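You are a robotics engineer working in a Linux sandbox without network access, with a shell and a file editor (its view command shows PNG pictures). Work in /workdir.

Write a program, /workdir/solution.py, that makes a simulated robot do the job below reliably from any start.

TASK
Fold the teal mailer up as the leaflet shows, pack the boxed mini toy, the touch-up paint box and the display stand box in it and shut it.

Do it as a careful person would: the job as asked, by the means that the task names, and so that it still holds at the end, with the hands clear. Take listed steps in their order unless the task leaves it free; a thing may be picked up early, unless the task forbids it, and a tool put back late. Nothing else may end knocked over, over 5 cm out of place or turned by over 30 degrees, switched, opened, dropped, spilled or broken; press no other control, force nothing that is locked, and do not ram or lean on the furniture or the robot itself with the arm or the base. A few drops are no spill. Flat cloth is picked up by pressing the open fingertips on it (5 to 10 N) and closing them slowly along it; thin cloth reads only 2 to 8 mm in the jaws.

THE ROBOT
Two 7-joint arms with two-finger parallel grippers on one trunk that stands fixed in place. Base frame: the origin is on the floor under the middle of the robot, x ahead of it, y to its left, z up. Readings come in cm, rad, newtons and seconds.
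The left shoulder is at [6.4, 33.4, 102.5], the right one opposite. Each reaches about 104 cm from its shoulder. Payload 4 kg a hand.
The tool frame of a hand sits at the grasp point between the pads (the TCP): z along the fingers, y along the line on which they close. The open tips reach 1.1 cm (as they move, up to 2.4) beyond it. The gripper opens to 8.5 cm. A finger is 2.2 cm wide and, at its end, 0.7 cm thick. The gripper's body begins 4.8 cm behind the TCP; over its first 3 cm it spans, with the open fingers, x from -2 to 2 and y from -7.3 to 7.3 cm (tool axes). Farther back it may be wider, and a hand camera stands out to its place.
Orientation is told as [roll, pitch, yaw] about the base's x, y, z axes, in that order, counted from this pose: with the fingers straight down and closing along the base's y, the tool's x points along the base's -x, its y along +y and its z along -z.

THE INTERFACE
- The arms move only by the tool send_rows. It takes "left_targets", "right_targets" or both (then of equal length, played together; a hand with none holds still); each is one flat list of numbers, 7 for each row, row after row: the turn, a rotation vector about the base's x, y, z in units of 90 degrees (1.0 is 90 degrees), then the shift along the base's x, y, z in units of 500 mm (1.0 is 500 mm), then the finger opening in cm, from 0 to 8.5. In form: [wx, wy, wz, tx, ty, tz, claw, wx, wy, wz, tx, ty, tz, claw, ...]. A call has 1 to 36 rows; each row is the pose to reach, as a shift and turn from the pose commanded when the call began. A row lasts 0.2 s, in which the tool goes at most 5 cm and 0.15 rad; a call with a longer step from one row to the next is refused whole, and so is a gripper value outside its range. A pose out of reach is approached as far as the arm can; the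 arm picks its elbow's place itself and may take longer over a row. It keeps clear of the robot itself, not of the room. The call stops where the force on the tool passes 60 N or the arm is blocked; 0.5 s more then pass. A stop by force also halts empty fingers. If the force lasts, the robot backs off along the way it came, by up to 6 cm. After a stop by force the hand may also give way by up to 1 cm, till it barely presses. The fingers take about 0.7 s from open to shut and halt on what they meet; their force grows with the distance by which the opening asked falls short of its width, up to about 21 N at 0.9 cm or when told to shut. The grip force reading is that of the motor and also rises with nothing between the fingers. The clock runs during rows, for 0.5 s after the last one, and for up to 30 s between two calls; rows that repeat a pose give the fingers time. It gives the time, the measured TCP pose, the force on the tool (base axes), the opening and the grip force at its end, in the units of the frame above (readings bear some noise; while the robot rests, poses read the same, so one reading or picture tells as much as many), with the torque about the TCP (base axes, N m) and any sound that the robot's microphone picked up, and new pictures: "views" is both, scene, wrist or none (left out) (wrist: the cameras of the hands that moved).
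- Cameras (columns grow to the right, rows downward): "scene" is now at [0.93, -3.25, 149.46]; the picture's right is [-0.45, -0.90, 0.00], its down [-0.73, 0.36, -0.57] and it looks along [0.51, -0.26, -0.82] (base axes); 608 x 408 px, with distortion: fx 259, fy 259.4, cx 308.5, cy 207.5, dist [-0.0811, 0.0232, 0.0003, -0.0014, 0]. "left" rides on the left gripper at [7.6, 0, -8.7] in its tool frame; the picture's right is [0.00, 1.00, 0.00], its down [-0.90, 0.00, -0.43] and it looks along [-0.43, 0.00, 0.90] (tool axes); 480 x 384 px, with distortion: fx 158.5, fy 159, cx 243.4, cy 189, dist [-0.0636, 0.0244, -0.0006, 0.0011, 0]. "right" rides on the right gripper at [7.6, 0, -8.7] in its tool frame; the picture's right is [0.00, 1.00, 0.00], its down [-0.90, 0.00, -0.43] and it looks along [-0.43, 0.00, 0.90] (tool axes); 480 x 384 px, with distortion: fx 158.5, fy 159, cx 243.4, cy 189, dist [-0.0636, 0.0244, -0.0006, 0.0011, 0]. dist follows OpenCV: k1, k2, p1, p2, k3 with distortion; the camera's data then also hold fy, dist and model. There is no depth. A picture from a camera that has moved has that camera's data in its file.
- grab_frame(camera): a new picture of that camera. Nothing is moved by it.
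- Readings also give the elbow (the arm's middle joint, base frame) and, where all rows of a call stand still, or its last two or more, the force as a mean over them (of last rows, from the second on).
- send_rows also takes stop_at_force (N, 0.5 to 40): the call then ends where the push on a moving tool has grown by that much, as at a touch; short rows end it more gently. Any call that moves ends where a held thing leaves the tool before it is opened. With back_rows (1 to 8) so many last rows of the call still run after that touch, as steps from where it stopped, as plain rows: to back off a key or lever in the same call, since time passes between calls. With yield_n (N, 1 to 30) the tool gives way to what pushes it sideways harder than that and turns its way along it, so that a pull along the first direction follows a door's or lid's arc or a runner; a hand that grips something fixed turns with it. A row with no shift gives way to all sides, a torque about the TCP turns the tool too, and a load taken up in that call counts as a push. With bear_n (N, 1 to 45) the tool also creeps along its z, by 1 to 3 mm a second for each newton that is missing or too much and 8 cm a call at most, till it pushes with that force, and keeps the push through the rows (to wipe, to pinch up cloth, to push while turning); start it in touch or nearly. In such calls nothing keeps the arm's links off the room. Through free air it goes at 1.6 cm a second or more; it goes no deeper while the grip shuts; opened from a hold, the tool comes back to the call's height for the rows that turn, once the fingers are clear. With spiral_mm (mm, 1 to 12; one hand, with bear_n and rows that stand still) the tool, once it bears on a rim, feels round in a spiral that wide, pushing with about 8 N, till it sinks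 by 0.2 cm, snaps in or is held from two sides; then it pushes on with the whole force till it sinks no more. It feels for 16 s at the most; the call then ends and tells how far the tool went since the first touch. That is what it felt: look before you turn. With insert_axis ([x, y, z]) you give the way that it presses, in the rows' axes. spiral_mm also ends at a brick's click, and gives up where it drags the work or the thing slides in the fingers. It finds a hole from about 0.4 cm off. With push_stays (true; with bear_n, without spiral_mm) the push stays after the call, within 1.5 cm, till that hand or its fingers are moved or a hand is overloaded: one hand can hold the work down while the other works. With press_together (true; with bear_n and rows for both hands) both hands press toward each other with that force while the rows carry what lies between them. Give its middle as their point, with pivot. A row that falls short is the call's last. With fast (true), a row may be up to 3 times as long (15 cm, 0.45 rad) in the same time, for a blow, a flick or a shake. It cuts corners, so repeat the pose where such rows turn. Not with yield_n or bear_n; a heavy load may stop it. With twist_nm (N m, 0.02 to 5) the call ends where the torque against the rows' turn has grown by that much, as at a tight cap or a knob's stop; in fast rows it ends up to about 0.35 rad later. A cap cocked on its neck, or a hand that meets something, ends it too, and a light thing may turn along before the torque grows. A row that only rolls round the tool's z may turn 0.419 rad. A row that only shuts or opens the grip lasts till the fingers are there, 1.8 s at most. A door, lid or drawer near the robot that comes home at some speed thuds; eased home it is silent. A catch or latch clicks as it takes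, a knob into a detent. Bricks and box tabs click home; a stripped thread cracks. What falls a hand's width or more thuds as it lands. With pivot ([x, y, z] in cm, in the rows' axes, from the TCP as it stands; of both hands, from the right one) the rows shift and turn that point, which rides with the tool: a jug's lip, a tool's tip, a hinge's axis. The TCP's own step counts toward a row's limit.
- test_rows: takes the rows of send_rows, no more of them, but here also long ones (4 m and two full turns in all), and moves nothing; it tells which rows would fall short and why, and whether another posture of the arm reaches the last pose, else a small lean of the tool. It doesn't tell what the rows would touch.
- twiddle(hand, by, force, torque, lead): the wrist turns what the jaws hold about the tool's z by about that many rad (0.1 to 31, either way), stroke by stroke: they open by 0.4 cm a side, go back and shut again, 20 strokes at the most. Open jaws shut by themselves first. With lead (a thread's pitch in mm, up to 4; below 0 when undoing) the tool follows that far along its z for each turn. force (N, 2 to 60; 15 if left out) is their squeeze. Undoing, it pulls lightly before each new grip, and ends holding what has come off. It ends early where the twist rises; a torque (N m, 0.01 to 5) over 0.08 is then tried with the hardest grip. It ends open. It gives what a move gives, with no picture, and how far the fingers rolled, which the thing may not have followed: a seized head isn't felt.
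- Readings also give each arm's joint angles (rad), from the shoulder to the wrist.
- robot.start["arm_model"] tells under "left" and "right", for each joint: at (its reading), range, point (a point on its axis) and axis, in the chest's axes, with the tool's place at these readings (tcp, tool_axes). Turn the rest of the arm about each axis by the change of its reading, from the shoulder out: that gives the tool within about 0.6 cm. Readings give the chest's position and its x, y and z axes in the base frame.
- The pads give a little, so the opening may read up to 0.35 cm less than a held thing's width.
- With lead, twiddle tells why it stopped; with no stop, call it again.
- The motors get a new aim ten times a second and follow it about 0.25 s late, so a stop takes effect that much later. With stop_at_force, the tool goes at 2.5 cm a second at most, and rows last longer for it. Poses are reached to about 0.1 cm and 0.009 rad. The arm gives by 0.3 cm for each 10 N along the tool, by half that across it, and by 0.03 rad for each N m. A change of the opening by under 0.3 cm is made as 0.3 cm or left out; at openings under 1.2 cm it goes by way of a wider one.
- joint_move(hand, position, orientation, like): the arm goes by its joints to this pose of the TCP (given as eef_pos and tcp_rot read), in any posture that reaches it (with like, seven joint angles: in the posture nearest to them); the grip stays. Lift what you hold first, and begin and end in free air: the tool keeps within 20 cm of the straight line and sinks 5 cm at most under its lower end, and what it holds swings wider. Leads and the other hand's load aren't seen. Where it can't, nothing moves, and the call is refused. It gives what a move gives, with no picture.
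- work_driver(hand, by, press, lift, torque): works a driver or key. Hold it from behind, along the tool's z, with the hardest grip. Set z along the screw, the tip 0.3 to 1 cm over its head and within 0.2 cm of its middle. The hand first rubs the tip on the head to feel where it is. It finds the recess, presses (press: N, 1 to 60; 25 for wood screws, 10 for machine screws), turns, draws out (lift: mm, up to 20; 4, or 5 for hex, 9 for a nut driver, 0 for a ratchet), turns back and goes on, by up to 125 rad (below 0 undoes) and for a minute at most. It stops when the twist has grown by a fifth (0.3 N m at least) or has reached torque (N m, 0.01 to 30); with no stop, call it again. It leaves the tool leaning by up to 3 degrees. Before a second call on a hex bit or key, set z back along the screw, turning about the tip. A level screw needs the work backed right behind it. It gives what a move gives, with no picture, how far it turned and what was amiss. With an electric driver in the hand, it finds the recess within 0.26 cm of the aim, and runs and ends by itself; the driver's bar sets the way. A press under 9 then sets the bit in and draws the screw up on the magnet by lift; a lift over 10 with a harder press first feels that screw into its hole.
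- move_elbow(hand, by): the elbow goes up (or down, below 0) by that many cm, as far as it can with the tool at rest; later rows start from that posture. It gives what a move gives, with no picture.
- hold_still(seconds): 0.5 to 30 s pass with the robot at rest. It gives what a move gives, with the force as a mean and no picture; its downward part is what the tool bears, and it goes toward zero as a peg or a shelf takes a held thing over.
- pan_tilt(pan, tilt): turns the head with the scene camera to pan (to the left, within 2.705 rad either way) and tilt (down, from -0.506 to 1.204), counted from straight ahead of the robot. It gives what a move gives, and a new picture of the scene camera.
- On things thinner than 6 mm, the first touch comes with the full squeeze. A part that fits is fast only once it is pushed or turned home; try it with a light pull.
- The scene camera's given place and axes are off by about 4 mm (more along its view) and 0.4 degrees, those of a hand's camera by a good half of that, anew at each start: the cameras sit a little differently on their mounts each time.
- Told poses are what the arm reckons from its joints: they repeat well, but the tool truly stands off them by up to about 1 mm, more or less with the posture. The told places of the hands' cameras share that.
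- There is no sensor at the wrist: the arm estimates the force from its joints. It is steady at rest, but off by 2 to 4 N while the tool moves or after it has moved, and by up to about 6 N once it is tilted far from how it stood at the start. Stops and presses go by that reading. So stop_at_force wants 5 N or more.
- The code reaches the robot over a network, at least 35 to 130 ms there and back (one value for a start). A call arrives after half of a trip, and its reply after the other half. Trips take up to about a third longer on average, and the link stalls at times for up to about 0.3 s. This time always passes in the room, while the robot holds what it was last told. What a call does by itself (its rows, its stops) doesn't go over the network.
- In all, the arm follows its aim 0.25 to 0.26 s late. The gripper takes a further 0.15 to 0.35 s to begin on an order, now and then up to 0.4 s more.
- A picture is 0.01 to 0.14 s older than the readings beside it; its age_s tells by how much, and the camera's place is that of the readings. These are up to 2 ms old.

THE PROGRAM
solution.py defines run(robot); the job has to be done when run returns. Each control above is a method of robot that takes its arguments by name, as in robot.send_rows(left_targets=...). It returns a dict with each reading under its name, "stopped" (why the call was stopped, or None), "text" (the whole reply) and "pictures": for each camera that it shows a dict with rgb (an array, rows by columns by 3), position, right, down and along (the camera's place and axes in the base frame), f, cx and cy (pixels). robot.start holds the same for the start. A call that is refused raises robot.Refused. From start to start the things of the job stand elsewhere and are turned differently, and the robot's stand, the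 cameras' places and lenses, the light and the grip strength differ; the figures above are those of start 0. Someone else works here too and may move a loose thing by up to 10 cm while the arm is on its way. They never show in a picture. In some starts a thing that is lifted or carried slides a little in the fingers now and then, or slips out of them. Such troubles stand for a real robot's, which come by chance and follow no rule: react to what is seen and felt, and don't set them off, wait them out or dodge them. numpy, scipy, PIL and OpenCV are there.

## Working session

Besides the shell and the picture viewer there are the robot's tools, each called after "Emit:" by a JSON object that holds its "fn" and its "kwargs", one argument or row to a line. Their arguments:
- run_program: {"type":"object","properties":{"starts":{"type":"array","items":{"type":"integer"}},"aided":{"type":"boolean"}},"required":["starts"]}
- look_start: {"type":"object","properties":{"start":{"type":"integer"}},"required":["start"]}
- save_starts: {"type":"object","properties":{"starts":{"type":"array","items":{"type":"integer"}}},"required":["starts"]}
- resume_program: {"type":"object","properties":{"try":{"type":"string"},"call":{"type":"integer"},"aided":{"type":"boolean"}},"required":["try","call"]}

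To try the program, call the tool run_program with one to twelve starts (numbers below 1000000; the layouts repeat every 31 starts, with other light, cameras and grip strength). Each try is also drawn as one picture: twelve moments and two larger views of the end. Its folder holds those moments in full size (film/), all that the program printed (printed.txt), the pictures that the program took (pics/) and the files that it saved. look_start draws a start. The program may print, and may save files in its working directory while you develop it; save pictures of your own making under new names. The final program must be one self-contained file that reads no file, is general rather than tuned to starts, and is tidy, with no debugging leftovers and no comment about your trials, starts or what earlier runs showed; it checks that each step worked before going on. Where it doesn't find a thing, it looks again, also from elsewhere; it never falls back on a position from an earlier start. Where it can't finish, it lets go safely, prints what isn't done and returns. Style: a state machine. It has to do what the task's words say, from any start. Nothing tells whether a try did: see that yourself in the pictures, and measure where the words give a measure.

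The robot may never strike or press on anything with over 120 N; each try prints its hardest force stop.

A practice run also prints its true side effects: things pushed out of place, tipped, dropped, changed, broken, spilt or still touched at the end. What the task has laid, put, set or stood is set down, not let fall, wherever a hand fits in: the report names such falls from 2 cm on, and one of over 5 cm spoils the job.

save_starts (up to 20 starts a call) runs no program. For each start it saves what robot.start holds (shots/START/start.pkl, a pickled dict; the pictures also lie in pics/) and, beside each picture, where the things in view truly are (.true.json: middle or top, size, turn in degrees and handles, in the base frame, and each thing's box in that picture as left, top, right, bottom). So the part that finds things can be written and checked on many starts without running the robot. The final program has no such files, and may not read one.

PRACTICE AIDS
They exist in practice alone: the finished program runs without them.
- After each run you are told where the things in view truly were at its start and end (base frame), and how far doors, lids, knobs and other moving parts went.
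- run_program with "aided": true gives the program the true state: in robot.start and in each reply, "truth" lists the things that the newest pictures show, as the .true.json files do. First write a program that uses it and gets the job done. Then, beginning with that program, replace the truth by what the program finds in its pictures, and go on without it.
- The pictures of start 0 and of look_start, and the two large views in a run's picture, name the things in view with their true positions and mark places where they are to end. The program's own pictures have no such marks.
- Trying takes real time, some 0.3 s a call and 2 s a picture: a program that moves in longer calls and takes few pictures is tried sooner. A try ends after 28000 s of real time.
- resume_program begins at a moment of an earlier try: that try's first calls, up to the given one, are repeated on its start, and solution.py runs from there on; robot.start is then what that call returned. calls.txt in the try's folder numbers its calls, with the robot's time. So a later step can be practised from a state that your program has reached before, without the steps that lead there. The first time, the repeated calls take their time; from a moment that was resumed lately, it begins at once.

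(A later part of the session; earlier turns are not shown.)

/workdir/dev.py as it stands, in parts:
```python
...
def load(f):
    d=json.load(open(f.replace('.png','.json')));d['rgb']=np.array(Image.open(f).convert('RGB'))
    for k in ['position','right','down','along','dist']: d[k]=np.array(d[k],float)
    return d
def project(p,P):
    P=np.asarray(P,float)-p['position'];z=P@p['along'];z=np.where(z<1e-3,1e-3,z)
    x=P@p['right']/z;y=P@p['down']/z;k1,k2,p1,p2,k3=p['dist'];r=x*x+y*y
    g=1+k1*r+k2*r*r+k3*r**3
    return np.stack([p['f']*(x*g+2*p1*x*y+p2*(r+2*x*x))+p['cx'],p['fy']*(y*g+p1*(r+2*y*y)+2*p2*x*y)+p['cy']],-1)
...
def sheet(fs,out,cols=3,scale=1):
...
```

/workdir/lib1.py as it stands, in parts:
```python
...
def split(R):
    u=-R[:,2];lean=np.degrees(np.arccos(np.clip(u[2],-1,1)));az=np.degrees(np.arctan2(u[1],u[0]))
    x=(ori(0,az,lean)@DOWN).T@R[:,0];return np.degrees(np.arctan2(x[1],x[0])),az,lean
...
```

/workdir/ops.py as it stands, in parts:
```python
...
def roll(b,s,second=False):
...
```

```bash
cd /workdir && cat > t.py <<'E'
from dev import *
ims=[]
for n in range(0,31,2):
  for c in['scene','left','right']:
    p=load(f'shots/{n}/pics/000_{c}.png');T={t['name']:t for t in json.load(open(f'shots/{n}/pics/000_{c}.true.json'))['things']}
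    for k in['boxed mini toy','touch-up paint box','display stand box']:
        if k in T:
            u,v=project(p,T[k]['centre']).astype(int);r=16 if c=='scene' else 24
            if r<u<p['rgb'].shape[1]-r and r<v<p['rgb'].shape[0]-r: ims.append((k,c,cv2.resize(p['rgb'][v-r:v+r,u-r:u+r],(96,96),interpolation=cv2.INTER_CUBIC)))
ims.sort(key=lambda x:(x[0],x[1]));sheet([i[2] for i in ims],'tmp/a.png',14)
S=set()
for n in range(31):
    for t in json.load(open(f'shots/{n}/pics/000_scene.true.json'))['things']:
        if 'size' in t: S.add((t['name'],tuple(t['size'])))
print(S)
st=pickle.load(open('shots/3/start.pkl','rb'));print({k:(v if k!='rgb' else v.shape) for k,v in st['pictures']['scene'].items()});print(list(st))
E
python3 t.py
```

```text
{('teal mailer', (18.6, 12.3, 0.3)), ('boxed mini toy', (4.2, 7.5, 2.6)), ('mailer leaflet', (42.0, 15.5, 28.3)), ('touch-up paint box', (3.6, 7.0, 1.8)), ('display stand box', (3.6, 5.0, 1.6)), ('teal mailer inside', (14.2, 9.6))}
{'position': array([  2.04,   1.11, 150.02]), 'right': array([ 0.1442, -0.9895,  0.    ]), 'down': array([-0.7649, -0.1115, -0.6344]), 'along': array([ 0.6278,  0.0915, -0.773 ]), 'f': 282.3, 'cx': 308.5, 'cy': 207.5, 'fy': 282.8, 'dist': array([-0.0811,  0.0232,  0.0003, -0.0014,  0.    ]), 'model': 'radial', 'age_s': 0.118, 'rgb': (408, 608, 3)}
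['stopped', 'text', 'time_s', 'left_eef_pos', 'left_tcp_rot', 'left_contact_force', 'left_moment', 'left_gripper_width', 'left_gripper_force', 'left_joint angles', 'left_elbow', 'right_eef_pos', 'right_tcp_rot', 'right_contact_force', 'right_moment', 'right_gripper_width', 'right_gripper_force', 'right_joint angles', 'right_elbow', 'chest position', 'chest axes', 'head pan, tilt', 'pictures', 'arm_model']
```

View /workdir/tmp/a.png

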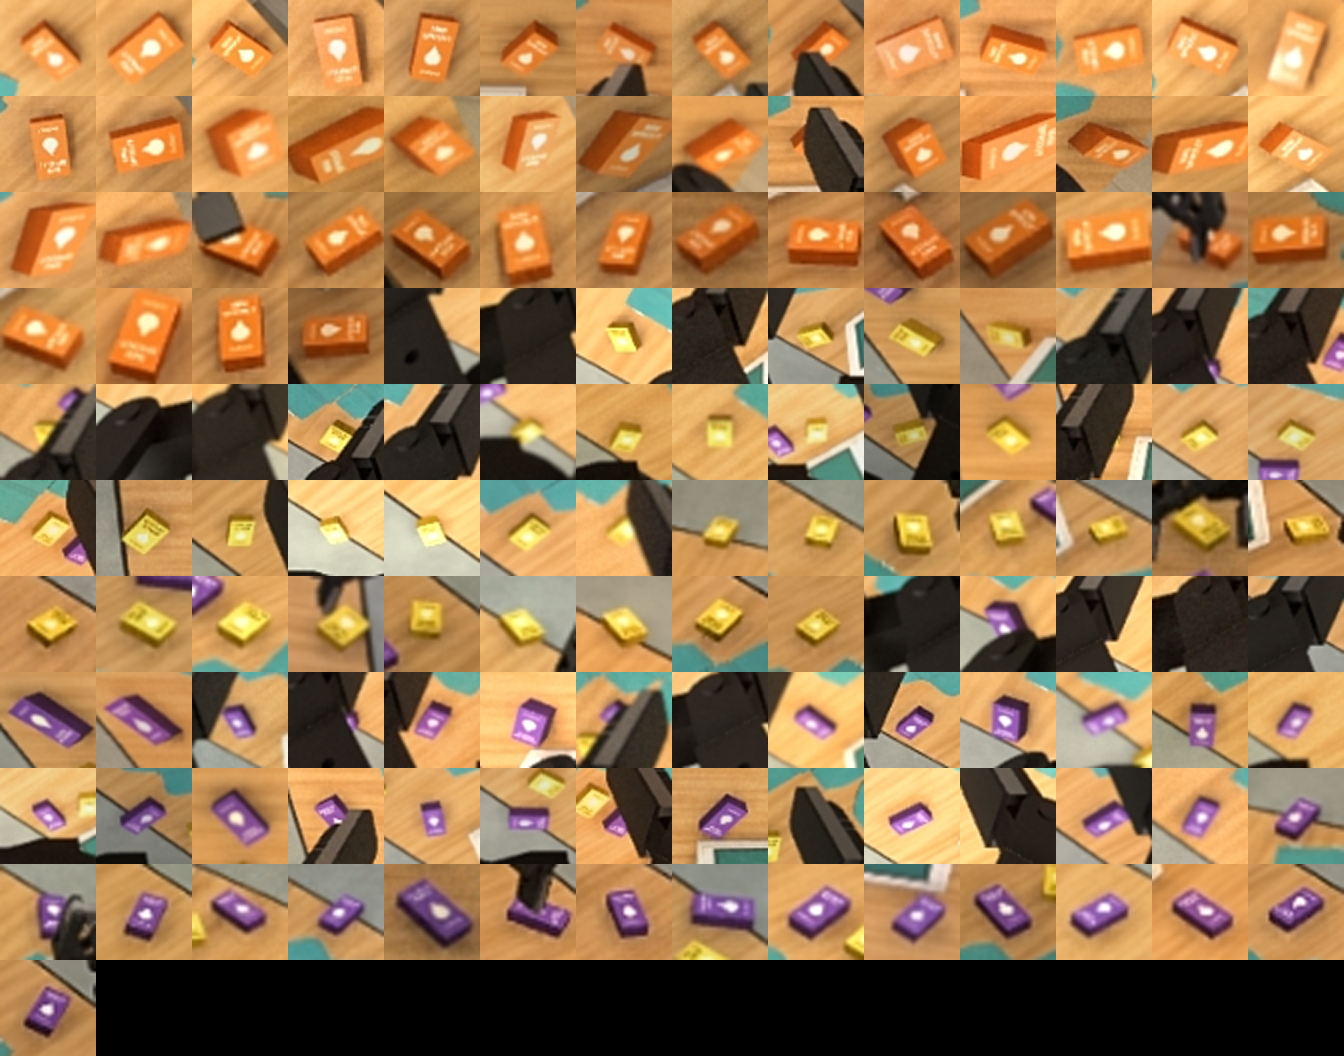

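```bash
cd /workdir && cat > t.py <<'E'
from dev import *
from scipy.spatial.transform import Rotation as Rot
Rz=lambda d:Rot.from_euler('z',d,degrees=True).as_matrix()
D={}
for n in range(31):
  for c in['scene','left','right']:
    p=load(f'shots/{n}/pics/000_{c}.png');T={t['name']:t for t in json.load(open(f'shots/{n}/pics/000_{c}.true.json'))['things']}
    hsv=cv2.cvtColor(p['rgb'].astype(np.float32)/255,cv2.COLOR_RGB2HSV)
    def samp(P):
        uv=np.round(project(p,P)).astype(int);ok=(uv[:,0]>=0)&(uv[:,1]>=0)&(uv[:,0]<hsv.shape[1])&(uv[:,1]<hsv.shape[0]);x=hsv[uv[ok,1],uv[ok,0]];return x[x[:,2]>.3]
    for k in['boxed mini toy','touch-up paint box','display stand box','teal mailer']:
        if k in T:
            t=T[k];g=np.array([(a,b,.5) for a in np.linspace(-.35,.35,7) for b in np.linspace(-.4,.4,9)])
            x=samp(g*t['size']@Rz(t['yaw']).T+t['centre'])
            if k=='teal mailer':
                if len(x)>55: D.setdefault((k,c=='scene'),[]).append(np.median(x,0))
                continue
            a=np.linspace(0,6.28,40);w=samp(np.c_[6.5*np.cos(a),6.5*np.sin(a),0*a]+[*t['centre'][:2],74]);w=w[(w[:,0]<55)&(w[:,1]>.3)]
            if len(x)>55 and len(w)>12:
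                m=np.median(x[x[:,1]>=np.median(x[:,1])],0);D.setdefault((k,c=='scene'),[]).append(np.r_[m,np.median(w,0),m-np.median(w,0)])
for k,v in sorted(D.items()):
    print(k,len(v));print(np.percentile(v,[0,5,50,95,100],axis=0).round(2))
for n in range(31):
  for c in['scene','left','right']:
    for t in json.load(open(f'shots/{n}/pics/000_{c}.true.json'))['things']:
        if 'leaflet' in t['name'] and n in(0,3,10,11,12,19,21): print(n,t['centre'],t['yaw'],t['tilt'],t['foot_top_z'])
E
python3 -c "
import numpy as np;np.set_printoptions(suppress=True,linewidth=200);exec(open('t.py').read())"
```

```text
('boxed mini toy', False) 57
[[24.14  0.54  0.73 28.54  0.53  0.58 -7.65 -0.03 -0.02]
 [25.06  0.55  0.77 29.37  0.54  0.7  -5.92  0.01 -0.  ]
 [27.57  0.73  0.96 31.65  0.58  0.87 -3.64  0.14  0.08]
 [31.61  0.81  0.99 34.29  0.62  0.99  0.48  0.23  0.15]
 [39.93  0.85  1.   38.68  0.63  1.    2.2   0.3   0.16]]
('boxed mini toy', True) 29
[[23.63  0.72  0.74 28.29  0.55  0.59 -6.69  0.14  0.09]
 [24.64  0.75  0.75 28.92  0.56  0.62 -6.56  0.16  0.11]
 [26.18  0.82  0.9  31.42  0.59  0.74 -4.96  0.23  0.15]
 [27.82  0.85  0.98 32.56  0.62  0.83 -3.38  0.26  0.18]
 [28.59  0.86  0.98 32.71  0.64  0.87 -2.93  0.27  0.19]]
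('display stand box', False) 43
[[39.51  0.44  0.45 29.23  0.44  0.67  9.16 -0.08 -0.22]
 [43.13  0.45  0.82 30.31  0.46  0.78 11.22 -0.03 -0.03]
 [49.17  0.6   0.95 32.77  0.54  0.93 15.75  0.05  0.01]
 [55.91  0.73  1.   40.37  0.6   1.   18.75  0.19  0.05]
 [58.51  0.93  1.   41.72  0.62  1.   22.36  0.31  0.07]]
('display stand box', True) 30
[[43.5   0.6   0.59 29.03  0.51  0.65 11.92  0.06 -0.2 ]
 [43.62  0.64  0.74 29.72  0.53  0.71 12.22  0.07 -0.01]
 [46.17  0.72  0.85 32.16  0.57  0.79 14.38  0.16  0.05]
 [50.17  0.8   0.94 33.59  0.6   0.9  17.28  0.23  0.09]
 [51.22  0.88  0.96 34.11  0.61  0.92 17.87  0.3   0.13]]
('teal mailer', False) 62
[[160.98   0.4    0.47]
 [162.81   0.42   0.53]
 [171.1    0.45   0.65]
 [176.77   0.48   0.78]
 [180.83   0.52   0.82]]
('teal mailer', True) 31
[[164.48   0.43   0.48]
 [166.82   0.44   0.49]
 [171.04   0.47   0.56]
 [179.13   0.49   0.61]
 [180.78   0.51   0.62]]
('touch-up paint box', False) 38
[[277.18   0.32   0.48  28.95   0.43   0.69 239.71  -0.22  -0.35]
 [278.41   0.33   0.55  30.28   0.48   0.78 244.05  -0.21  -0.31]
 [289.97   0.4    0.69  32.45   0.55   0.93 256.49  -0.16  -0.24]
 [301.47   0.45   0.82  39.01   0.6    1.   270.44  -0.06  -0.14]
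 [302.38   0.52   0.86  41.25   0.61   1.   270.72  -0.05  -0.13]]
('touch-up paint box', True) 28
[[272.03   0.37   0.46  29.01   0.51   0.66 238.01  -0.22  -0.31]
 [276.12   0.37   0.48  29.82   0.53   0.7  243.7   -0.22  -0.29]
 [285.84   0.43   0.58  32.04   0.57   0.81 253.61  -0.13  -0.24]
 [292.91   0.48   0.64  33.68   0.6    0.9  262.27  -0.05  -0.17]
 [307.94   0.5    0.67  34.02   0.63   0.91 277.53  -0.03  -0.16]]
3 [86.0, 21.5, 88.2] -45.0 0 [74.0, 102.3]
3 [86.0, 21.5, 88.2] -45.0 0 [74.0, 102.3]
3 [86.0, 21.5, 88.2] -45.0 0 [74.0, 102.3]
19 [55.6, 71.6, 88.2] 1.0 0 [74.0, 102.3]
19 [55.6, 71.6, 88.2] 1.0 0 [74.0, 102.3]
19 [55.6, 71.6, 88.2] 1.0 0 [74.0, 102.3]
```

```bash
mkdir -p /workdir/src && cd /workdir/src && cat > a_geom.py <<'E'
"""Fold the teal mailer as its leaflet shows, pack the three small boxes in it and shut it.

Lengths are in cm and angles in degrees. The mailer's frame has its origin on the table under the
middle of the base, x to the right and y toward the lid. A side is +1 (right) or -1 (left) and
names both a side of the mailer and the hand that works there.
"""
from collections import Counter, namedtuple
from itertools import product

import cv2
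import numpy as np
from scipy.optimize import minimize
from scipy.spatial.transform import Rotation

TABLE_Z = 74.0
SIDES = (1, -1)
HAND = {1: 'right', -1: 'left'}
ITEMS = {'boxed mini toy': (4.2, 7.5, 2.6),
         'touch-up paint box': (3.6, 7.0, 1.8),
         'display stand box': (3.6, 5.0, 1.6)}


class Trouble(Exception):
    """A step did not go as it should."""


# ---------------------------------------------------------------- geometry

def vec(*values):
    return np.array(values if len(values) > 1 else values[0], float)


def cos(angle):
    return np.cos(np.radians(angle))


def sin(angle):
    return np.sin(np.radians(angle))


def wrap(angle):
    return (angle + 180) % 360 - 180


def bearing(v):
    return np.degrees(np.arctan2(v[1], v[0]))


def length(v):
    return np.linalg.norm(v, axis=-1)


def turn(axis, angle):
    """Rotation matrix about a unit axis."""
    x, y, z = axis
    k = np.array([[0, -z, y], [z, 0, -x], [-y, x, 0]])
    return np.eye(3) + sin(angle) * k + (1 - cos(angle)) * k @ k


def rx(angle):
    return turn((1, 0, 0), angle)


def ry(angle):
    return turn((0, 1, 0), angle)


def rz(angle):
    return turn((0, 0, 1), angle)


def rotvec(matrix):
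    return Rotation.from_matrix(matrix).as_rotvec()


def box_corners(low, high):
    return vec(list(product(*zip(low, high))))


def box_distance(points, low, high):
    """Signed distance of points from an axis-parallel box."""
    gap = np.maximum(np.subtract(low, points), np.subtract(points, high))
    return length(np.maximum(gap, 0)) + np.minimum(gap.max(axis=-1), 0)


# A hand's pose: the point between its fingertips, its axes and its opening.
Pose = namedtuple('Pose', 'p R w')


class Frame:
    """A place and heading on the table top."""

    def __init__(self, x, y, yaw):
        self.x, self.y, self.yaw = x, y, yaw
        self.origin = vec(x, y, TABLE_Z)
        self.R = rz(yaw)

    def to_base(self, points):
        return np.asarray(points, float) @ self.R.T + self.origin

    def from_base(self, points):
        return (np.asarray(points, float) - self.origin) @ self.R

    def place(self, pose):
        return Pose(self.to_base(pose.p), self.R @ pose.R, pose.w)

    def moved(self, dx, dy, dyaw=0):
        return Frame(*self.to_base((dx, dy, 0))[:2], self.yaw + dyaw)

    def toward(self, other, share):
        x, y, _ = self.origin + share * (other.origin - self.origin)
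        return Frame(x, y, self.yaw + share * wrap(other.yaw - self.yaw))

    def apart(self, other, radius=10):
        """How far a point at this radius goes from one frame to the other, at most."""
        return length(self.origin - other.origin) + radius * np.radians(abs(wrap(self.yaw - other.yaw)))


# ---------------------------------------------------------------- the mailer

def rectangle(x0, x1, y0, y1):
    return [(x0, y0), (x1, y0), (x1, y1), (x0, y1)]


def cut_blank():
    """For each panel: its parent, a point of its crease, the way it points from there, its outline."""
    flap = [(7.7, 24.3), (7.7, 28.5), (7.2, 29.5), (6.2, 29.9)]
    wing = [(8.2, 12.5), (9.9, 13.1), (11.5, 14.4), (12.8, 16.1), (13.6, 17.9), (13.6, 21.6), (8.2, 23.5)]
    ear = [(9, 6.45), (14.7, 6.45), (14.7, 10.75), (12, 12.25), (9, 12.25)]
    panels = {'base': (None, None, None, rectangle(-9.3, 9.3, -6.15, 6.15)),
              'front': ('base', (0, -6.15), (0, -1), rectangle(-9, 9, -12.4, -6.15)),
              'back': ('base', (0, 6.15), (0, 1), rectangle(-9, 9, 6.15, 12.4)),
              'lid': ('back', (0, 12.4), (0, 1), rectangle(-8.2, 8.2, 12.4, 24.3)),
              'flap': ('lid', (0, 24.3), (0, 1), flap + [(-x, y) for x, y in flap[::-1]])}
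    for s in SIDES:
        for name, parent, x, outline in (
                ('front ear', 'front', 9, [(x, -y) for x, y in ear]),
                ('back ear', 'back', 9, ear),
                ('outer', 'base', 9.3, rectangle(9.3, 15.65, -6.15, 6.15)),
                ('top', ('outer', s), 15.65, rectangle(15.65, 16.3, -5.9, 5.9)),
                ('inner', ('top', s), 16.3, [(16.3, -5.8), (22.52, -5.6), (22.52, 5.6), (16.3, 5.8)]),
                ('wing', 'lid', 8.2, wing)):
            panels[name, s] = (parent, (s * x, 0), (s, 0), vec(outline) * (s, 1))
    return {name: (*panel[:3], np.c_[panel[3], np.full(len(panel[3]), HALF_CARD)])
            for name, panel in panels.items()}


HALF_CARD = 0.125
PANELS = cut_blank()


def fold(angles):
    """The outlines of all panels, in the mailer's frame, with the creases at these angles."""
    placed, outlines = {None: (np.eye(3), np.zeros(3))}, {}
    for name, (parent, hinge, way, outline) in PANELS.items():
        R, t = placed[parent]
        if angles.get(name):
            point, bend = vec(*hinge, HALF_CARD), turn((way[1], -way[0], 0), angles[name])
            R, t = R @ bend, t + R @ (point - bend @ point)
        placed[name] = R, t
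        outlines[name] = outline @ R.T + t
    return outlines


def cover(outline, step=1.0):
    """Points all over a convex outline."""
    middle, points = outline.mean(axis=0), []
    rings = int(length(outline - middle).max() / step / 1.5) + 1
    for ring in np.arange(1, rings + 1) / rings:
        corners = middle + ring * (outline - middle)
        for a, b in zip(corners, np.roll(corners, -1, axis=0)):
            points.append(np.linspace(a, b, int(length(b - a) / step) + 1, endpoint=False))
    return np.vstack(points + [middle])


def item_corners(size):
    return box_corners((-size[0] / 2, -size[1] / 2, 0), (size[0] / 2, size[1] / 2, size[2]))


# ---------------------------------------------------------------- the robot's body

READING_AXES = np.diag([-1.0, 1.0, -1.0])
FINGERS_DOWN = np.diag([1.0, -1.0, -1.0])
WRIST_BEHIND_TCP = 31.0
REACH = (25.5, 72.5)


def tip_length(width):
    """How far the fingertips stand out beyond the TCP."""
    return np.sqrt(5.715 ** 2 - (min(width, 8.5) / 2 - 0.51) ** 2) - 3.215


def tool_axes(roll_pitch_yaw):
    return Rotation.from_euler('xyz', roll_pitch_yaw).as_matrix() @ READING_AXES


def aim(camera, toward=0, lean=0, side=1):
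    """Fingers down with the camera on that bearing, then the wrist leant over toward a bearing.
    For side -1 it is the mirror image."""
    if side < 0:
        camera, toward = 180 - camera, 180 - toward
    return turn((-sin(toward), cos(toward), 0), lean) @ rz(camera) @ FINGERS_DOWN


def unaim(R):
    """The camera's bearing and the lean, as a level vector, of a hand's axes."""
    toward, lean = bearing(-R[:, 2]), np.degrees(np.arccos(np.clip(-R[2, 2], -1, 1)))
    return bearing(turn((-sin(toward), cos(toward), 0), -lean) @ R[:, 0]), lean * vec(cos(toward), sin(toward))


def wrist_of(pose):
    return pose.p - pose.R[:, 2] * (WRIST_BEHIND_TCP + tip_length(pose.w))


def hand_boxes(width):
    """Boxes around the parts of a hand, in tool axes from the fingertips: (lows, highs)."""
    half, parts = width / 2, []
    for x, y0, y1, u0, u1 in ((1.1, half, half + 0.7, 0, 0.7), (1.1, half, half + 1.3, 0.7, 4),
                              (2, half, min(7.3, half + 3.3), 4, 5.6),
                              (2, 0.6 * half, np.clip(half + 3.3, 4.9, 7.3), 5.6, 7.2)):
        parts += [(-x, x, y0, y1, u0, u1), (-x, x, -y1, -y0, u0, u1)]
    knuckle = 6.3 + min(1, half / 3)
    parts += [(-2, 2, -knuckle, knuckle, 7.2, 11), (-3.75, 3.75, -4.2, 4.2, 9, 15), (-6, -3, -2.5, 2.5, 10, 15),
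              (3, 9.5, -2.3, 2.3, 10, 14), (0, 8, -4.5, 4.5, 15, 19.5), (-4.5, 4.5, -4.5, 4.5, 15, 35)]
    x0, x1, y0, y1, u0, u1 = vec(parts).T
    return np.c_[x0, y0, -u1], np.c_[x1, y1, -u0]


BOX_GRID = vec(list(product((0, 0.5, 1), (0, 0.5, 1), (0, 0.25, 0.5, 0.75, 1))))


def hand_points(pose):
    """Points on each box of a hand: boxes by points by 3."""
    low, high = hand_boxes(pose.w)
    return (low[:, None] + BOX_GRID * (high - low)[:, None]) @ pose.R.T + pose.p


def hand_gap(pose, points):
    local = (points - pose.p) @ pose.R
    local = local[length(local + (0, 0, 15)) < 28]
    return box_distance(local[:, None], *hand_boxes(pose.w)).min() if len(local) else 10.0


class Arm:
    """Kinematics of one arm, in the base frame."""

    def __init__(self, start, hand):
        model, chest = start['arm_model'][hand], vec(start['chest position'])
        self.zero = vec(model['at'])
        self.low, self.high = vec(model['range']).T
        self.points = vec(model['point']) + chest
        self.axes = vec(model['axis']) / length(vec(model['axis']))[:, None]
        self.tcp = vec(model['tcp']) + chest
        self.R = tool_axes(start[hand + '_tcp_rot'])
        self.shoulder = self.points[1]

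    def forward(self, joints):
        """The TCP, the tool's axes, and each joint's place and axis."""
        R, t, places, axes = np.eye(3), np.zeros(3), [], []
        for point, axis, angle in zip(self.points, self.axes, np.degrees(joints - self.zero)):
            places.append(R @ point + t)
            axes.append(R @ axis)
            step = turn(axis, angle)
            R, t = R @ step, t + R @ (point - step @ point)
        return R @ self.tcp + t, R @ self.R, vec(places), vec(axes)

    def inverse(self, pose, joints):
        """Joint angles for a pose, going on from the given ones, and the error that is left."""
        goal, joints = pose.p - pose.R[:, 2] * tip_length(pose.w), vec(joints)
        for _ in range(25):
            tcp, R, places, axes = self.forward(joints)
            error = np.r_[(goal - tcp) / 30, rotvec(pose.R @ R.T)]
            if np.abs(error).max() < 2e-3:
                break
            jacobian = np.vstack([np.cross(axes, tcp - places).T / 30, axes.T])
            step = jacobian.T @ np.linalg.solve(jacobian @ jacobian.T + 2e-3 * np.eye(6), error)
            joints += step / max(1, np.abs(step).max() / 0.4)
            joints[1::2] = np.clip(joints[1::2], self.low[1::2], self.high[1::2])
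        return joints, np.abs(error).max()

    def links(self, joints, count=10):
        """Points along the upper arm and the forearm."""
        places = self.forward(vec(joints))[2]
        return np.vstack([np.linspace(places[1], places[3], count), np.linspace(places[3], places[5], count)])

    def margin(self, wrists):
        """How far these places of the wrist lie inside the arm's reach."""
        distance = length(wrists - self.shoulder)
        return np.minimum(distance - REACH[0], REACH[1] - distance)
E
cat > b_vision.py <<'E'


# ---------------------------------------------------------------- seeing

def swell(mask, radius):
    return cv2.dilate(mask.astype(np.uint8), np.ones((2 * radius + 1,) * 2, np.uint8)) > 0


def blobs(mask):
    """The connected parts of a mask, largest first."""
    _, labels, stats, _ = cv2.connectedComponentsWithStats(mask.astype(np.uint8))
    return [labels == i + 1 for i in np.argsort(-stats[1:, cv2.CC_STAT_AREA])[:12]]


class View:
    """A picture freed of distortion, with its camera and the part of it that the robot may hide."""

    def __init__(self, picture, robot_boxes, correction=None):
        self.K = vec((picture['f'], 0, picture['cx']), (0, picture.get('fy', picture['f']), picture['cy']), (0, 0, 1))
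        self.position = vec(picture['position'])
        self.axes = vec(picture['right'], picture['down'], picture['along'])
        if correction:
            seen, true = correction
            self.position = true.to_base(seen.from_base(self.position))
            self.axes = self.axes @ seen.R @ true.R.T
        rgb = cv2.undistort(np.ascontiguousarray(picture['rgb'], np.uint8), self.K, vec(picture.get('dist', [0] * 5)))
        self.rgb = cv2.GaussianBlur(rgb.astype(np.float32), (0, 0), 0.6)
        self.hue, self.saturation, self.value = cv2.split(cv2.cvtColor(self.rgb / 255, cv2.COLOR_RGB2HSV))
        self.hidden = self.region(robot_boxes) | swell(self.value < 0.17, 1)

    def project(self, points):
        local = (points - self.position) @ self.axes.T
        local[..., 2] = np.maximum(local[..., 2], 0.5)
        return (local @ self.K.T)[..., :2] / local[..., 2:]

    def lift(self, mask, height=0.0):
        """Where the pixels of a mask lie, if they show something at this height over the table."""
        rows, columns = np.nonzero(mask)
        rays = np.c_[columns, rows, np.ones(len(rows))] @ np.linalg.inv(self.K).T @ self.axes
        rays = rays[rays[:, 2] < -0.1]
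        return self.position + rays * ((TABLE_Z + height - self.position[2]) / rays[:, 2:])

    def region(self, solids):
        """The pixels that these convex solids, given by their corners, cover."""
        mask = np.zeros(self.value.shape, np.uint8)
        for corners in solids:
            if ((corners - self.position) @ self.axes[2]).min() > 1.5:
                cv2.fillConvexPoly(mask, cv2.convexHull(np.round(self.project(corners)).astype(np.int32)), 1)
        return mask > 0

    def teal(self):
        red, green, blue = cv2.split(self.rgb)
        return (green - red > 0.14 * (green + red) + 2) & (blue > red)

    def wood(self):
        return (self.hue > 22) & (self.hue < 44) & (self.saturation > 0.44) & (self.value > 0.4) & ~self.hidden

    def mailer_weights(self, leaflet=None):
        """For each pixel, from 1 (shows the mailer) through 0 (can't tell) to -1 (doesn't)."""
        teal = self.teal()
        shade = self.rgb[..., 1] - self.rgb[..., 0]
        high, low = (f(shade, np.ones((5, 5), np.uint8)) for f in (cv2.dilate, cv2.erode))
        ramp = np.clip((2 * shade - high - low) / (high - low + 1) * 1.5, -1, 1)
        weights = np.where(swell(teal, 1) & swell(~teal, 2), ramp, 2.0 * teal - 1)
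        weights[self.hidden & (weights < 0)] = 0
        if leaflet is not None:
            weights[self.region([leaflet]) & (weights > 0)] *= 0.25
        return weights.astype(np.float32)

    def item_colour(self, name):
        """The pixels of an item's colour, which is judged against the wood of the table."""
        wood = self.wood()
        hue, saturation = (np.median(c[wood]) if wood.sum() > 200 else usual
                           for c, usual in ((self.hue, 32), (self.saturation, 0.57)))
        if name == 'touch-up paint box':
            return (self.hue > 250) & (self.hue < 335) & (self.saturation > 0.2) & (self.value > 0.15)
        if name == 'display stand box':
            return (self.hue > hue + 6.5) & (self.hue < 66) & (self.saturation > saturation - 0.12) & (self.value > 0.3)
        redder = (self.saturation - saturation) / 0.2 + np.minimum((hue - self.hue) / 6, 1)
        return (self.hue > 8) & (self.hue < hue - 1) & (redder > 0.95) & (self.value > 0.3)


class Match:
    """Scores outlines in space by how well they cover what a view shows of a thing."""

    def __init__(self, view, weights, around, zoom):
        self.view, self.zoom = view, zoom
        pixels, size = view.project(around), vec(weights.shape[::-1])
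        self.corner = np.clip(pixels.min(axis=0) - 4, 0, size - 2).astype(int)
        end = np.clip(pixels.max(axis=0) + 4, self.corner + 2, size).astype(int)
        crop = weights[self.corner[1]:end[1], self.corner[0]:end[0]]
        self.weights = cv2.resize(crop, None, fx=zoom, fy=zoom, interpolation=cv2.INTER_LINEAR)

    def draw(self, outlines):
        mask = np.zeros(self.weights.shape, np.uint8)
        pixels = (self.view.project(np.vstack(outlines)) - self.corner + 0.5) * self.zoom - 0.5
        pixels = np.round(np.clip(pixels, -5000, 5000) * 16).astype(np.int32)
        for part in np.split(pixels, np.cumsum([len(o) for o in outlines])[:-1]):
            cv2.fillConvexPoly(mask, cv2.convexHull(part), 1, cv2.LINE_8, 4)
        return mask

    def score(self, outlines):
        mask = self.draw(outlines)
        return cv2.mean(self.weights, mask)[0] * cv2.countNonZero(mask) / self.zoom ** 2

    def agreement(self, outlines):
        """Shared area over joint area of the outlines and the thing seen, and how much of them is in sight."""
        mask, seen = self.draw(outlines) > 0, self.weights > 0.1
        shared = (mask & seen).sum()
        wrong = (mask & (self.weights < -0.3)).sum() + (~mask & (self.weights > 0.3)).sum()
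        return shared / max(1, shared + wrong), (mask & (np.abs(self.weights) > 0.1)).sum() / max(1, mask.sum())


def climb(score, start, steps, rounds=(1, 0.25)):
    """The values near the given ones that score best."""
    best, steps = vec(start), vec(steps)
    for size in rounds:
        simplex = np.vstack([np.zeros(len(best)), np.eye(len(best))]) * size
        best = best + steps * minimize(lambda x: -score(best + steps * x), simplex[0], method='Nelder-Mead',
                                       options=dict(initial_simplex=simplex, xatol=0.03, fatol=0.5,
                                                    maxfev=70 * len(best))).x
    return best


def mailer_outlines(frame, angles):
    return [frame.to_base(outline) for outline in fold(angles).values()]


def mailer_matches(views, frame, angles, leaflet, room, zoom):
    points = np.vstack(list(fold(angles).values()))
    around = frame.to_base(box_corners(points.min(axis=0) - (room, room, 0), points.max(axis=0) + room))
    return [Match(view, view.mailer_weights(leaflet), around, zoom) for view in views]


def fit_mailer(matches, frame, angles, creases=(), fixed=False):
    """Refines the mailer's place, unless it is fixed, and the angles of the named creases."""
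    def state(values):
        place = frame if fixed else Frame(*values[len(creases):])
        return place, {**angles, **dict(zip(creases, values))}

    def score(values):
        outlines = mailer_outlines(*state(values))
        return sum(m.score(outlines) for m in matches) - 0.5 * np.sum(((values - start) / steps) ** 2)

    start = vec([angles.get(c, 0) for c in creases] + [frame.x, frame.y, frame.yaw] * (not fixed))
    steps = vec([6] * len(creases) + [0.8, 0.8, 3] * (not fixed))
    return state(climb(score, start, steps))


def search_mailer(view, frames, angles, leaflet):
    """The best of many places for the mailer, refined."""
    matches = mailer_matches([view], frames[0], angles, leaflet, 35, 1)
    shape = list(fold(angles).values())
    ranked = sorted(frames, key=lambda f: -matches[0].score([f.to_base(o) for o in shape]))
    fits = [fit_mailer(matches, frame, angles)[0] for frame in ranked[:3]]
    return max(fits, key=lambda f: matches[0].score(mailer_outlines(f, angles)))


def find_blank(view):
    """The flat blank's place, wherever it is in the view, or None."""
    parts = blobs(view.teal())
    if not parts or parts[0].sum() < 1500:
        return None
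    x, y, _ = view.lift(parts[0]).mean(axis=0)
    frames = [Frame(x + dx, y + dy, yaw).moved(0, -4.5)
              for yaw in range(-180, 180, 10) for dx, dy in product((0, -4, 4), repeat=2)]
    frame = search_mailer(view, frames, {}, None)
    match = Match(view, np.minimum(view.mailer_weights(), 1.0 * swell(parts[0], 2)).astype(np.float32),
                  np.vstack(mailer_outlines(frame, {})), 1)
    fit, in_sight = match.agreement(mailer_outlines(frame, {}))
    return frame if fit > 0.8 and in_sight > 0.4 else None


class Table:
    """The wooden table and the leaflet on it, in a frame at its front left corner."""

    THICKNESS = 2.5
    LEAFLET = (42.0, 15.5, 28.5)

    def __init__(self, view, blank):
        near = swell(view.region(mailer_outlines(blank, {})), 4)
        wood = cv2.morphologyEx(view.wood().astype(np.uint8), cv2.MORPH_OPEN, np.ones((3, 3), np.uint8))
        parts = [part for part in blobs(wood) if (part & near).any()]
        if not parts:
            raise Trouble('the table is not in sight')
        points = view.lift(np.any(parts, axis=0))
        points = points[length(points - blank.origin) < 65]
        self.frame = Frame(0, 0, self.heading(points, blank.yaw))
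        local, eye = self.frame.from_base(points), self.frame.from_base(view.position)
        low, high = np.percentile(local, (0.1, 99.9), axis=0)
        low += np.maximum(low - eye, 0) * self.THICKNESS / eye[2]
        high -= np.maximum(eye - high, 0) * self.THICKNESS / eye[2]
        self.frame = self.frame.moved(*low[:2])
        self.width, self.depth = (high - low)[:2]
        self.find_leaflet(view)

    @staticmethod
    def heading(points, near):
        """The heading for which the most of the table's outline runs along the front and the sides."""
        hull = cv2.convexHull(points[:, :2].astype(np.float32))[:, 0]
        rim = np.vstack([np.linspace(a, b, int(length(b - a) * 2) + 1) for a, b in zip(hull, np.roll(hull, -1, 0))])

        def support(yaw):
            x, y = (rim @ rz(yaw)[:2, :2]).T
            return np.exp(-np.min([x - x.min(), x.max() - x, y - y.min(), y.max() - y], axis=0)).sum()
        return max(near + np.arange(-45, 45, 0.5), key=support)

    def find_leaflet(self, view):
        white = (view.saturation < 0.3) & (view.value > 0.9 * np.median(view.value[view.wood()])) & ~view.hidden
        white = cv2.morphologyEx(white.astype(np.uint8), cv2.MORPH_OPEN, np.ones((2, 2), np.uint8))
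        seen = self.frame.from_base(view.lift(white & swell(view.teal(), 9)))
        seen = seen[(seen[:, 0] > 1) & (seen[:, 0] < self.width - 1) & (seen[:, 1] > 38) & (seen[:, 1] < 70)]
        self.leaflet_low, self.leaflet_high = vec(0, 44, 0), vec(self.width, 65, self.LEAFLET[2])
        if len(seen) > 100:
            foot = np.percentile(seen[:, 1], 2) - 0.5
            left, right = np.percentile(seen[seen[:, 1] < foot + 4, 0], (1, 99))
            self.leaflet_low = vec(min(left, right - self.LEAFLET[0]), foot, 0)
            self.leaflet_high = vec(max(right, left + self.LEAFLET[0]), foot + self.LEAFLET[1], self.LEAFLET[2])
        self.leaflet = self.frame.to_base(box_corners(self.leaflet_low, self.leaflet_high))

    def inside(self, points):
        """How far points lie inside the table's free top."""
        x, y, _ = np.moveaxis(self.frame.from_base(points), -1, 0)
        return np.min([x, self.width - x, y, self.leaflet_low[1] + 8 - y], axis=0)

    def gap(self, points):
        """How far points are from the leaflet and from the wall behind the table."""
        local = self.frame.from_base(points)
        wall = self.leaflet_high[1] - local[..., 1]
        return np.minimum(box_distance(local, self.leaflet_low, self.leaflet_high), wall)


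Found = namedtuple('Found', 'frame size quality in_sight')


def find_item(view, name, allowed, floor=0.0):
    """Where an item lies in a view, among the places that pass the test 'allowed'; or None."""
    colour = view.item_colour(name)
    mask = cv2.morphologyEx(colour.astype(np.uint8), cv2.MORPH_CLOSE, np.ones((3, 3), np.uint8)) > 0
    width, depth, height = ITEMS[name]
    results = []
    for blob in blobs(mask):
        points = view.lift(blob, floor + height / 2)
        if len(points) < 20 or not allowed(points.mean(axis=0)):
            continue
        x, y, _ = points.mean(axis=0)
        solid = np.zeros(blob.shape, np.uint8)
        cv2.fillConvexPoly(solid, cv2.convexHull(cv2.findNonZero(blob.astype(np.uint8))), 1)
        weights = cv2.GaussianBlur(np.where(view.hidden, solid, 2.0 * solid - 1).astype(np.float32), (0, 0), 0.7)
        match = Match(view, weights, Frame(x, y, 0).to_base(box_corners((-8, -8, 0), (8, 8, 6))), 3)
        for size, doubt in (((width, depth, height), 1), ((height, depth, width), 0.85)):
            corners = item_corners(size) + (0, 0, floor)

            def score(values):
                return match.score([Frame(*values).to_base(corners)])
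            start = max(((x, y, yaw) for yaw in range(0, 180, 15)), key=score)
            frame = Frame(*climb(score, start, (0.6, 0.6, 10)))
            fit, in_sight = match.agreement([frame.to_base(corners)])
            results.append(Found(frame, size, fit * doubt, in_sight))
    best = max(results, key=lambda found: found.quality * found.in_sight, default=None)
    return best if best and best.quality > 0.55 else None
E
cd .. && cat > vt.py <<'E'
import pickle,json,sys,time,numpy as np
np.set_printoptions(suppress=True,linewidth=200,precision=2)
for f in('a_geom','b_vision'): exec(open(f'src/{f}.py').read())
def start(n):
    st=pickle.load(open(f'shots/{n}/start.pkl','rb'));T={}
    for c in['scene','left','right']:
        for t in json.load(open(f'shots/{n}/pics/000_{c}.true.json'))['things']: T[t['name']]=t
    return st,T
def boxes(st):
    out=[]
    for h in HAND.values():
        a=Arm(st,h);R=tool_axes(st[h+'_tcp_rot']);w=st[h+'_gripper_width'];p=vec(st[h+'_eef_pos'])+R[:,2]*tip_length(w)
        out+=[box_corners(l-.7,hh+.7)@R.T+p for l,hh in zip(*hand_boxes(w))]
        out+=[box_corners(x-5.5,x+5.5) for x in a.links(st[h+'_joint angles'])]
    return out
if __name__=='__main__':
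  for n in range(31):
    st,T=start(n);t0=time.time();v=View(st['pictures']['scene'],boxes(st));f=find_blank(v);m=T['teal mailer']
    if f is None: print(n,'no blank');continue
    f=fit_mailer(mailer_matches([v],f,{},None,4,3),f,{})[0]
    tr=Frame(*m['centre'][:2],m['yaw']);o=f'{n:2d} dM %.1f %.1f %.1f'%(f.x-tr.x,f.y-tr.y,wrap(f.yaw-tr.yaw))
    v=View(st['pictures']['scene'],boxes(st),(f,tr));tb=Table(v,tr)
    o+=' T(%.0f,%.0f)%.1f %.0fx%.0f L%.0f-%.0f@%.0f'%(tb.frame.x,tb.frame.y,tb.frame.yaw,tb.width,tb.depth,tb.leaflet_low[0],tb.leaflet_high[0],tb.leaflet_low[1])
    if 'mailer leaflet' in T: c=tb.frame.from_base(T['mailer leaflet']['centre']);o+='[%.0f@%.0f]'%(c[0]-21,c[1]-7.75)
    for k in ITEMS:
        r=find_item(v,k,lambda p:tb.inside(p)>-12 and tb.gap(p)>0);t=T.get(k)
        o+=' |'+('none' if r is None else '%.1f %.1f %.0f q%.2f/%.1f%s'%(r.frame.x-t['centre'][0],r.frame.y-t['centre'][1],wrap(2*(r.frame.yaw-t['yaw']))/2,r.quality,r.in_sight,'' if r.size==ITEMS[k] else 'TIP'))
    print(o,'%.1fs'%(time.time()-t0))
E
python3 vt.py
```

```text
 0 dM -0.2 0.3 -0.3 T(23,-9)-44.5 66x65 L14-90@48 |-0.7 0.1 9 q0.92/0.9 |0.7 -0.3 6 q0.80/1.0 |0.3 -0.0 -6 q0.89/1.0 0.7s
 1 dM 0.3 0.3 0.3 T(23,13)-45.5 66x63 L16-64@48 |0.2 0.2 5 q0.80/1.0 |0.5 -0.3 -4 q0.89/1.0 |0.7 -0.5 4 q0.95/1.0 0.7s
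 2 dM 0.2 -0.3 0.1 T(23,5)-45.5 65x64 L12-58@48 |0.1 -0.1 0 q0.91/1.0 |-0.5 -0.3 -5 q1.00/0.9 |-0.0 -0.4 -6 q0.94/1.0 0.7s
 3 dM 0.4 -0.4 -0.4 T(23,5)-44.5 67x65 L14-60@48[13@48] |-0.5 0.1 1 q0.94/1.0 |0.8 0.2 8 q0.83/1.0 |1.0 -0.2 3 q0.97/1.0 0.7s
 4 dM -0.0 0.3 0.5 T(23,-2)-45.5 65x64 L13-58@48 |0.1 -0.1 4 q0.84/1.0 |0.0 -0.4 4 q0.80/1.0 |-0.2 -0.3 -3 q0.93/1.0 0.7s
 5 dM 0.1 -0.1 0.6 T(23,-2)-45.0 66x64 L15-87@48 |-0.1 0.1 0 q0.83/1.0 |0.5 -0.3 3 q0.83/1.0 |-0.4 0.0 -35 q0.89/1.0 0.6s
 6 dM 0.5 0.5 0.5 T(27,-6)-45.0 66x65 L23-70@48 |-0.3 0.2 -4 q0.88/1.0 |0.4 -0.4 -12 q0.75/1.0 |0.4 -0.3 1 q0.94/1.0 0.7s
 7 dM 1.0 1.0 0.5 T(27,2)-45.5 66x64 L14-59@48 |0.1 0.0 -1 q0.92/1.0 |2.2 0.5 -88 q1.00/0.5 |0.8 -0.2 4 q0.93/1.0 0.6s
 8 dM -0.1 -0.2 -0.3 T(20,9)-45.0 66x62 L13-58@47 |-0.1 0.2 -5 q0.88/1.0 |0.3 0.0 3 q0.86/1.0 |0.2 0.0 2 q0.96/1.0 0.7s
 9 dM 0.6 -0.6 0.2 T(20,9)-45.0 66x63 L14-60@47[12@48] |-0.1 0.1 5 q0.88/1.0 |0.4 -0.3 3 q0.92/1.0 |0.5 -0.5 8 q0.96/1.0 0.8s
10 dM 0.3 0.4 -0.2 T(40,38)-89.5 67x64 L6-56@48 |0.2 0.5 -2 q0.85/1.0 |0.4 -0.3 -5 q0.87/1.0 |0.7 -0.3 3 q0.90/1.0 0.8s
11 dM 0.5 -0.8 0.3 T(31,-7)-90.5 66x63 L12-59@48 |0.1 0.1 -4 q0.93/1.0 |0.3 -0.6 -7 q0.87/1.0 |none 0.7s
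12 dM -0.5 -0.6 0.3 T(25,-12)-90.5 67x63 L14-60@48 |0.2 0.1 -1 q0.94/1.0 |0.6 -0.5 -14 q0.94/0.8 |0.1 -1.1 3 q0.96/1.0 0.7s
13 dM 0.2 1.0 0.3 T(20,9)-45.0 66x63 L11-57@48[9@49] |0.0 0.4 -6 q0.87/1.0 |0.0 -0.1 1 q0.85/1.0 |0.2 -0.1 -5 q0.93/1.0 0.9s
14 dM 0.2 0.0 0.2 T(23,-2)-45.0 66x64 L14-87@47 |0.0 -0.1 2 q0.86/1.0 |0.2 -0.2 -5 q0.81/1.0 |0.3 -0.3 1 q0.94/1.0 0.9s
15 dM 0.4 0.5 0.4 T(23,12)-45.0 66x65 L21-68@48 |0.0 0.1 3 q0.88/1.0 |0.5 -0.4 -2 q0.87/1.0 |0.5 -0.4 2 q0.97/1.0 0.7s
16 dM 0.4 0.2 -0.6 T(27,9)-45.0 66x64 L16-87@48 |-0.4 0.3 2 q0.82/1.0 |0.6 -0.0 -1 q0.95/1.0 |0.7 -0.1 -2 q0.97/1.0 0.7s
17 dM 0.2 -0.0 0.7 T(24,13)-45.5 66x64 L20-87@47 |-0.2 0.0 -7 q0.87/1.0 |0.3 -0.1 -5 q0.75/1.0 |0.6 -0.2 -9 q0.97/1.0 0.7s
18 dM 0.5 0.1 0.6 T(27,16)-45.5 66x64 L13-76@49 |-0.1 0.2 -2 q0.92/1.0 |0.3 -0.4 5 q0.83/1.0 |0.4 -0.3 -2 q0.98/1.0 0.7s
19 dM -0.3 -0.3 -0.1 T(23,15)0.0 65x59 L13-61@48[11@49] |-0.0 -0.3 4 q0.90/1.0 |0.2 0.1 5 q0.83/1.0 |none 0.8s
20 dM 0.3 -0.5 -0.4 T(40,37)-90.0 66x63 L14-57@47 |0.2 -1.3 -56 q0.87/0.8 |-0.2 0.0 5 q0.88/1.0 |0.1 0.1 -9 q0.92/1.0 0.8s
21 dM 0.1 -0.4 -0.6 T(40,37)-89.5 66x64 L13-64@48 |-1.7 0.1 16 q1.00/0.5 |-0.1 0.3 10 q0.78/1.0 |0.1 0.1 1 q0.97/1.0 0.6s
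22 dM 0.7 0.8 0.7 T(20,17)-45.5 67x63 L13-59@48 |-0.1 0.2 -3 q0.92/1.0 |0.2 -0.2 -1 q0.77/1.0 |0.4 -0.2 3 q0.94/1.0 0.8s
23 dM 0.4 -0.3 -0.3 T(23,-2)-45.0 66x62 L11-54@50 |-0.2 -0.0 3 q0.91/1.0 |0.2 -0.0 -5 q0.78/1.0 |0.4 -0.2 -2 q0.98/1.0 0.7s
24 dM 0.1 0.9 0.7 T(27,-5)-45.5 65x64 L12-58@48 |0.3 0.1 -1 q0.90/1.0 |0.2 -0.5 6 q0.79/1.0 |-0.4 -0.5 2 q0.87/1.0 0.8s
25 dM -0.2 0.6 -0.1 T(23,5)-45.0 65x64 L14-91@48 |-0.3 -0.1 3 q0.89/1.0 |0.1 0.1 11 q0.77/1.0 |0.4 0.2 -1 q0.96/1.0 0.7s
26 dM 0.4 0.2 0.1 T(23,-2)-44.5 66x75 L15-95@48 |-0.3 -0.1 -1 q0.92/1.0 |-0.1 -0.2 -7 q0.72/1.0 |-0.5 -0.0 -0 q0.86/1.0 0.7s
27 dM 0.4 0.2 -0.0 T(23,12)-44.5 67x64 L9-60@49 |-0.3 0.1 1 q0.93/1.0 |0.3 0.0 -12 q0.78/1.0 |0.8 -0.3 -11 q0.99/0.8 0.9s
28 dM 1.0 0.2 -0.2 T(19,9)-45.0 66x64 L14-86@48 |-0.4 0.1 -5 q0.90/1.0 |0.5 0.2 3 q0.79/1.0 |0.7 -0.0 0 q0.99/1.0 0.7s
29 dM -0.2 0.3 0.3 T(23,5)-45.0 66x64 L12-59@48 |0.0 0.0 -3 q0.89/1.0 |0.1 -0.2 3 q0.84/1.0 |0.1 -0.1 -1 q0.96/1.0 0.8s
30 dM 0.1 0.3 -0.5 T(23,5)-44.5 66x63 L10-57@48 |-0.3 0.1 -6 q0.85/1.0 |0.3 0.0 1 q0.84/1.0 |0.4 0.0 -3 q0.96/1.0 0.6s
```

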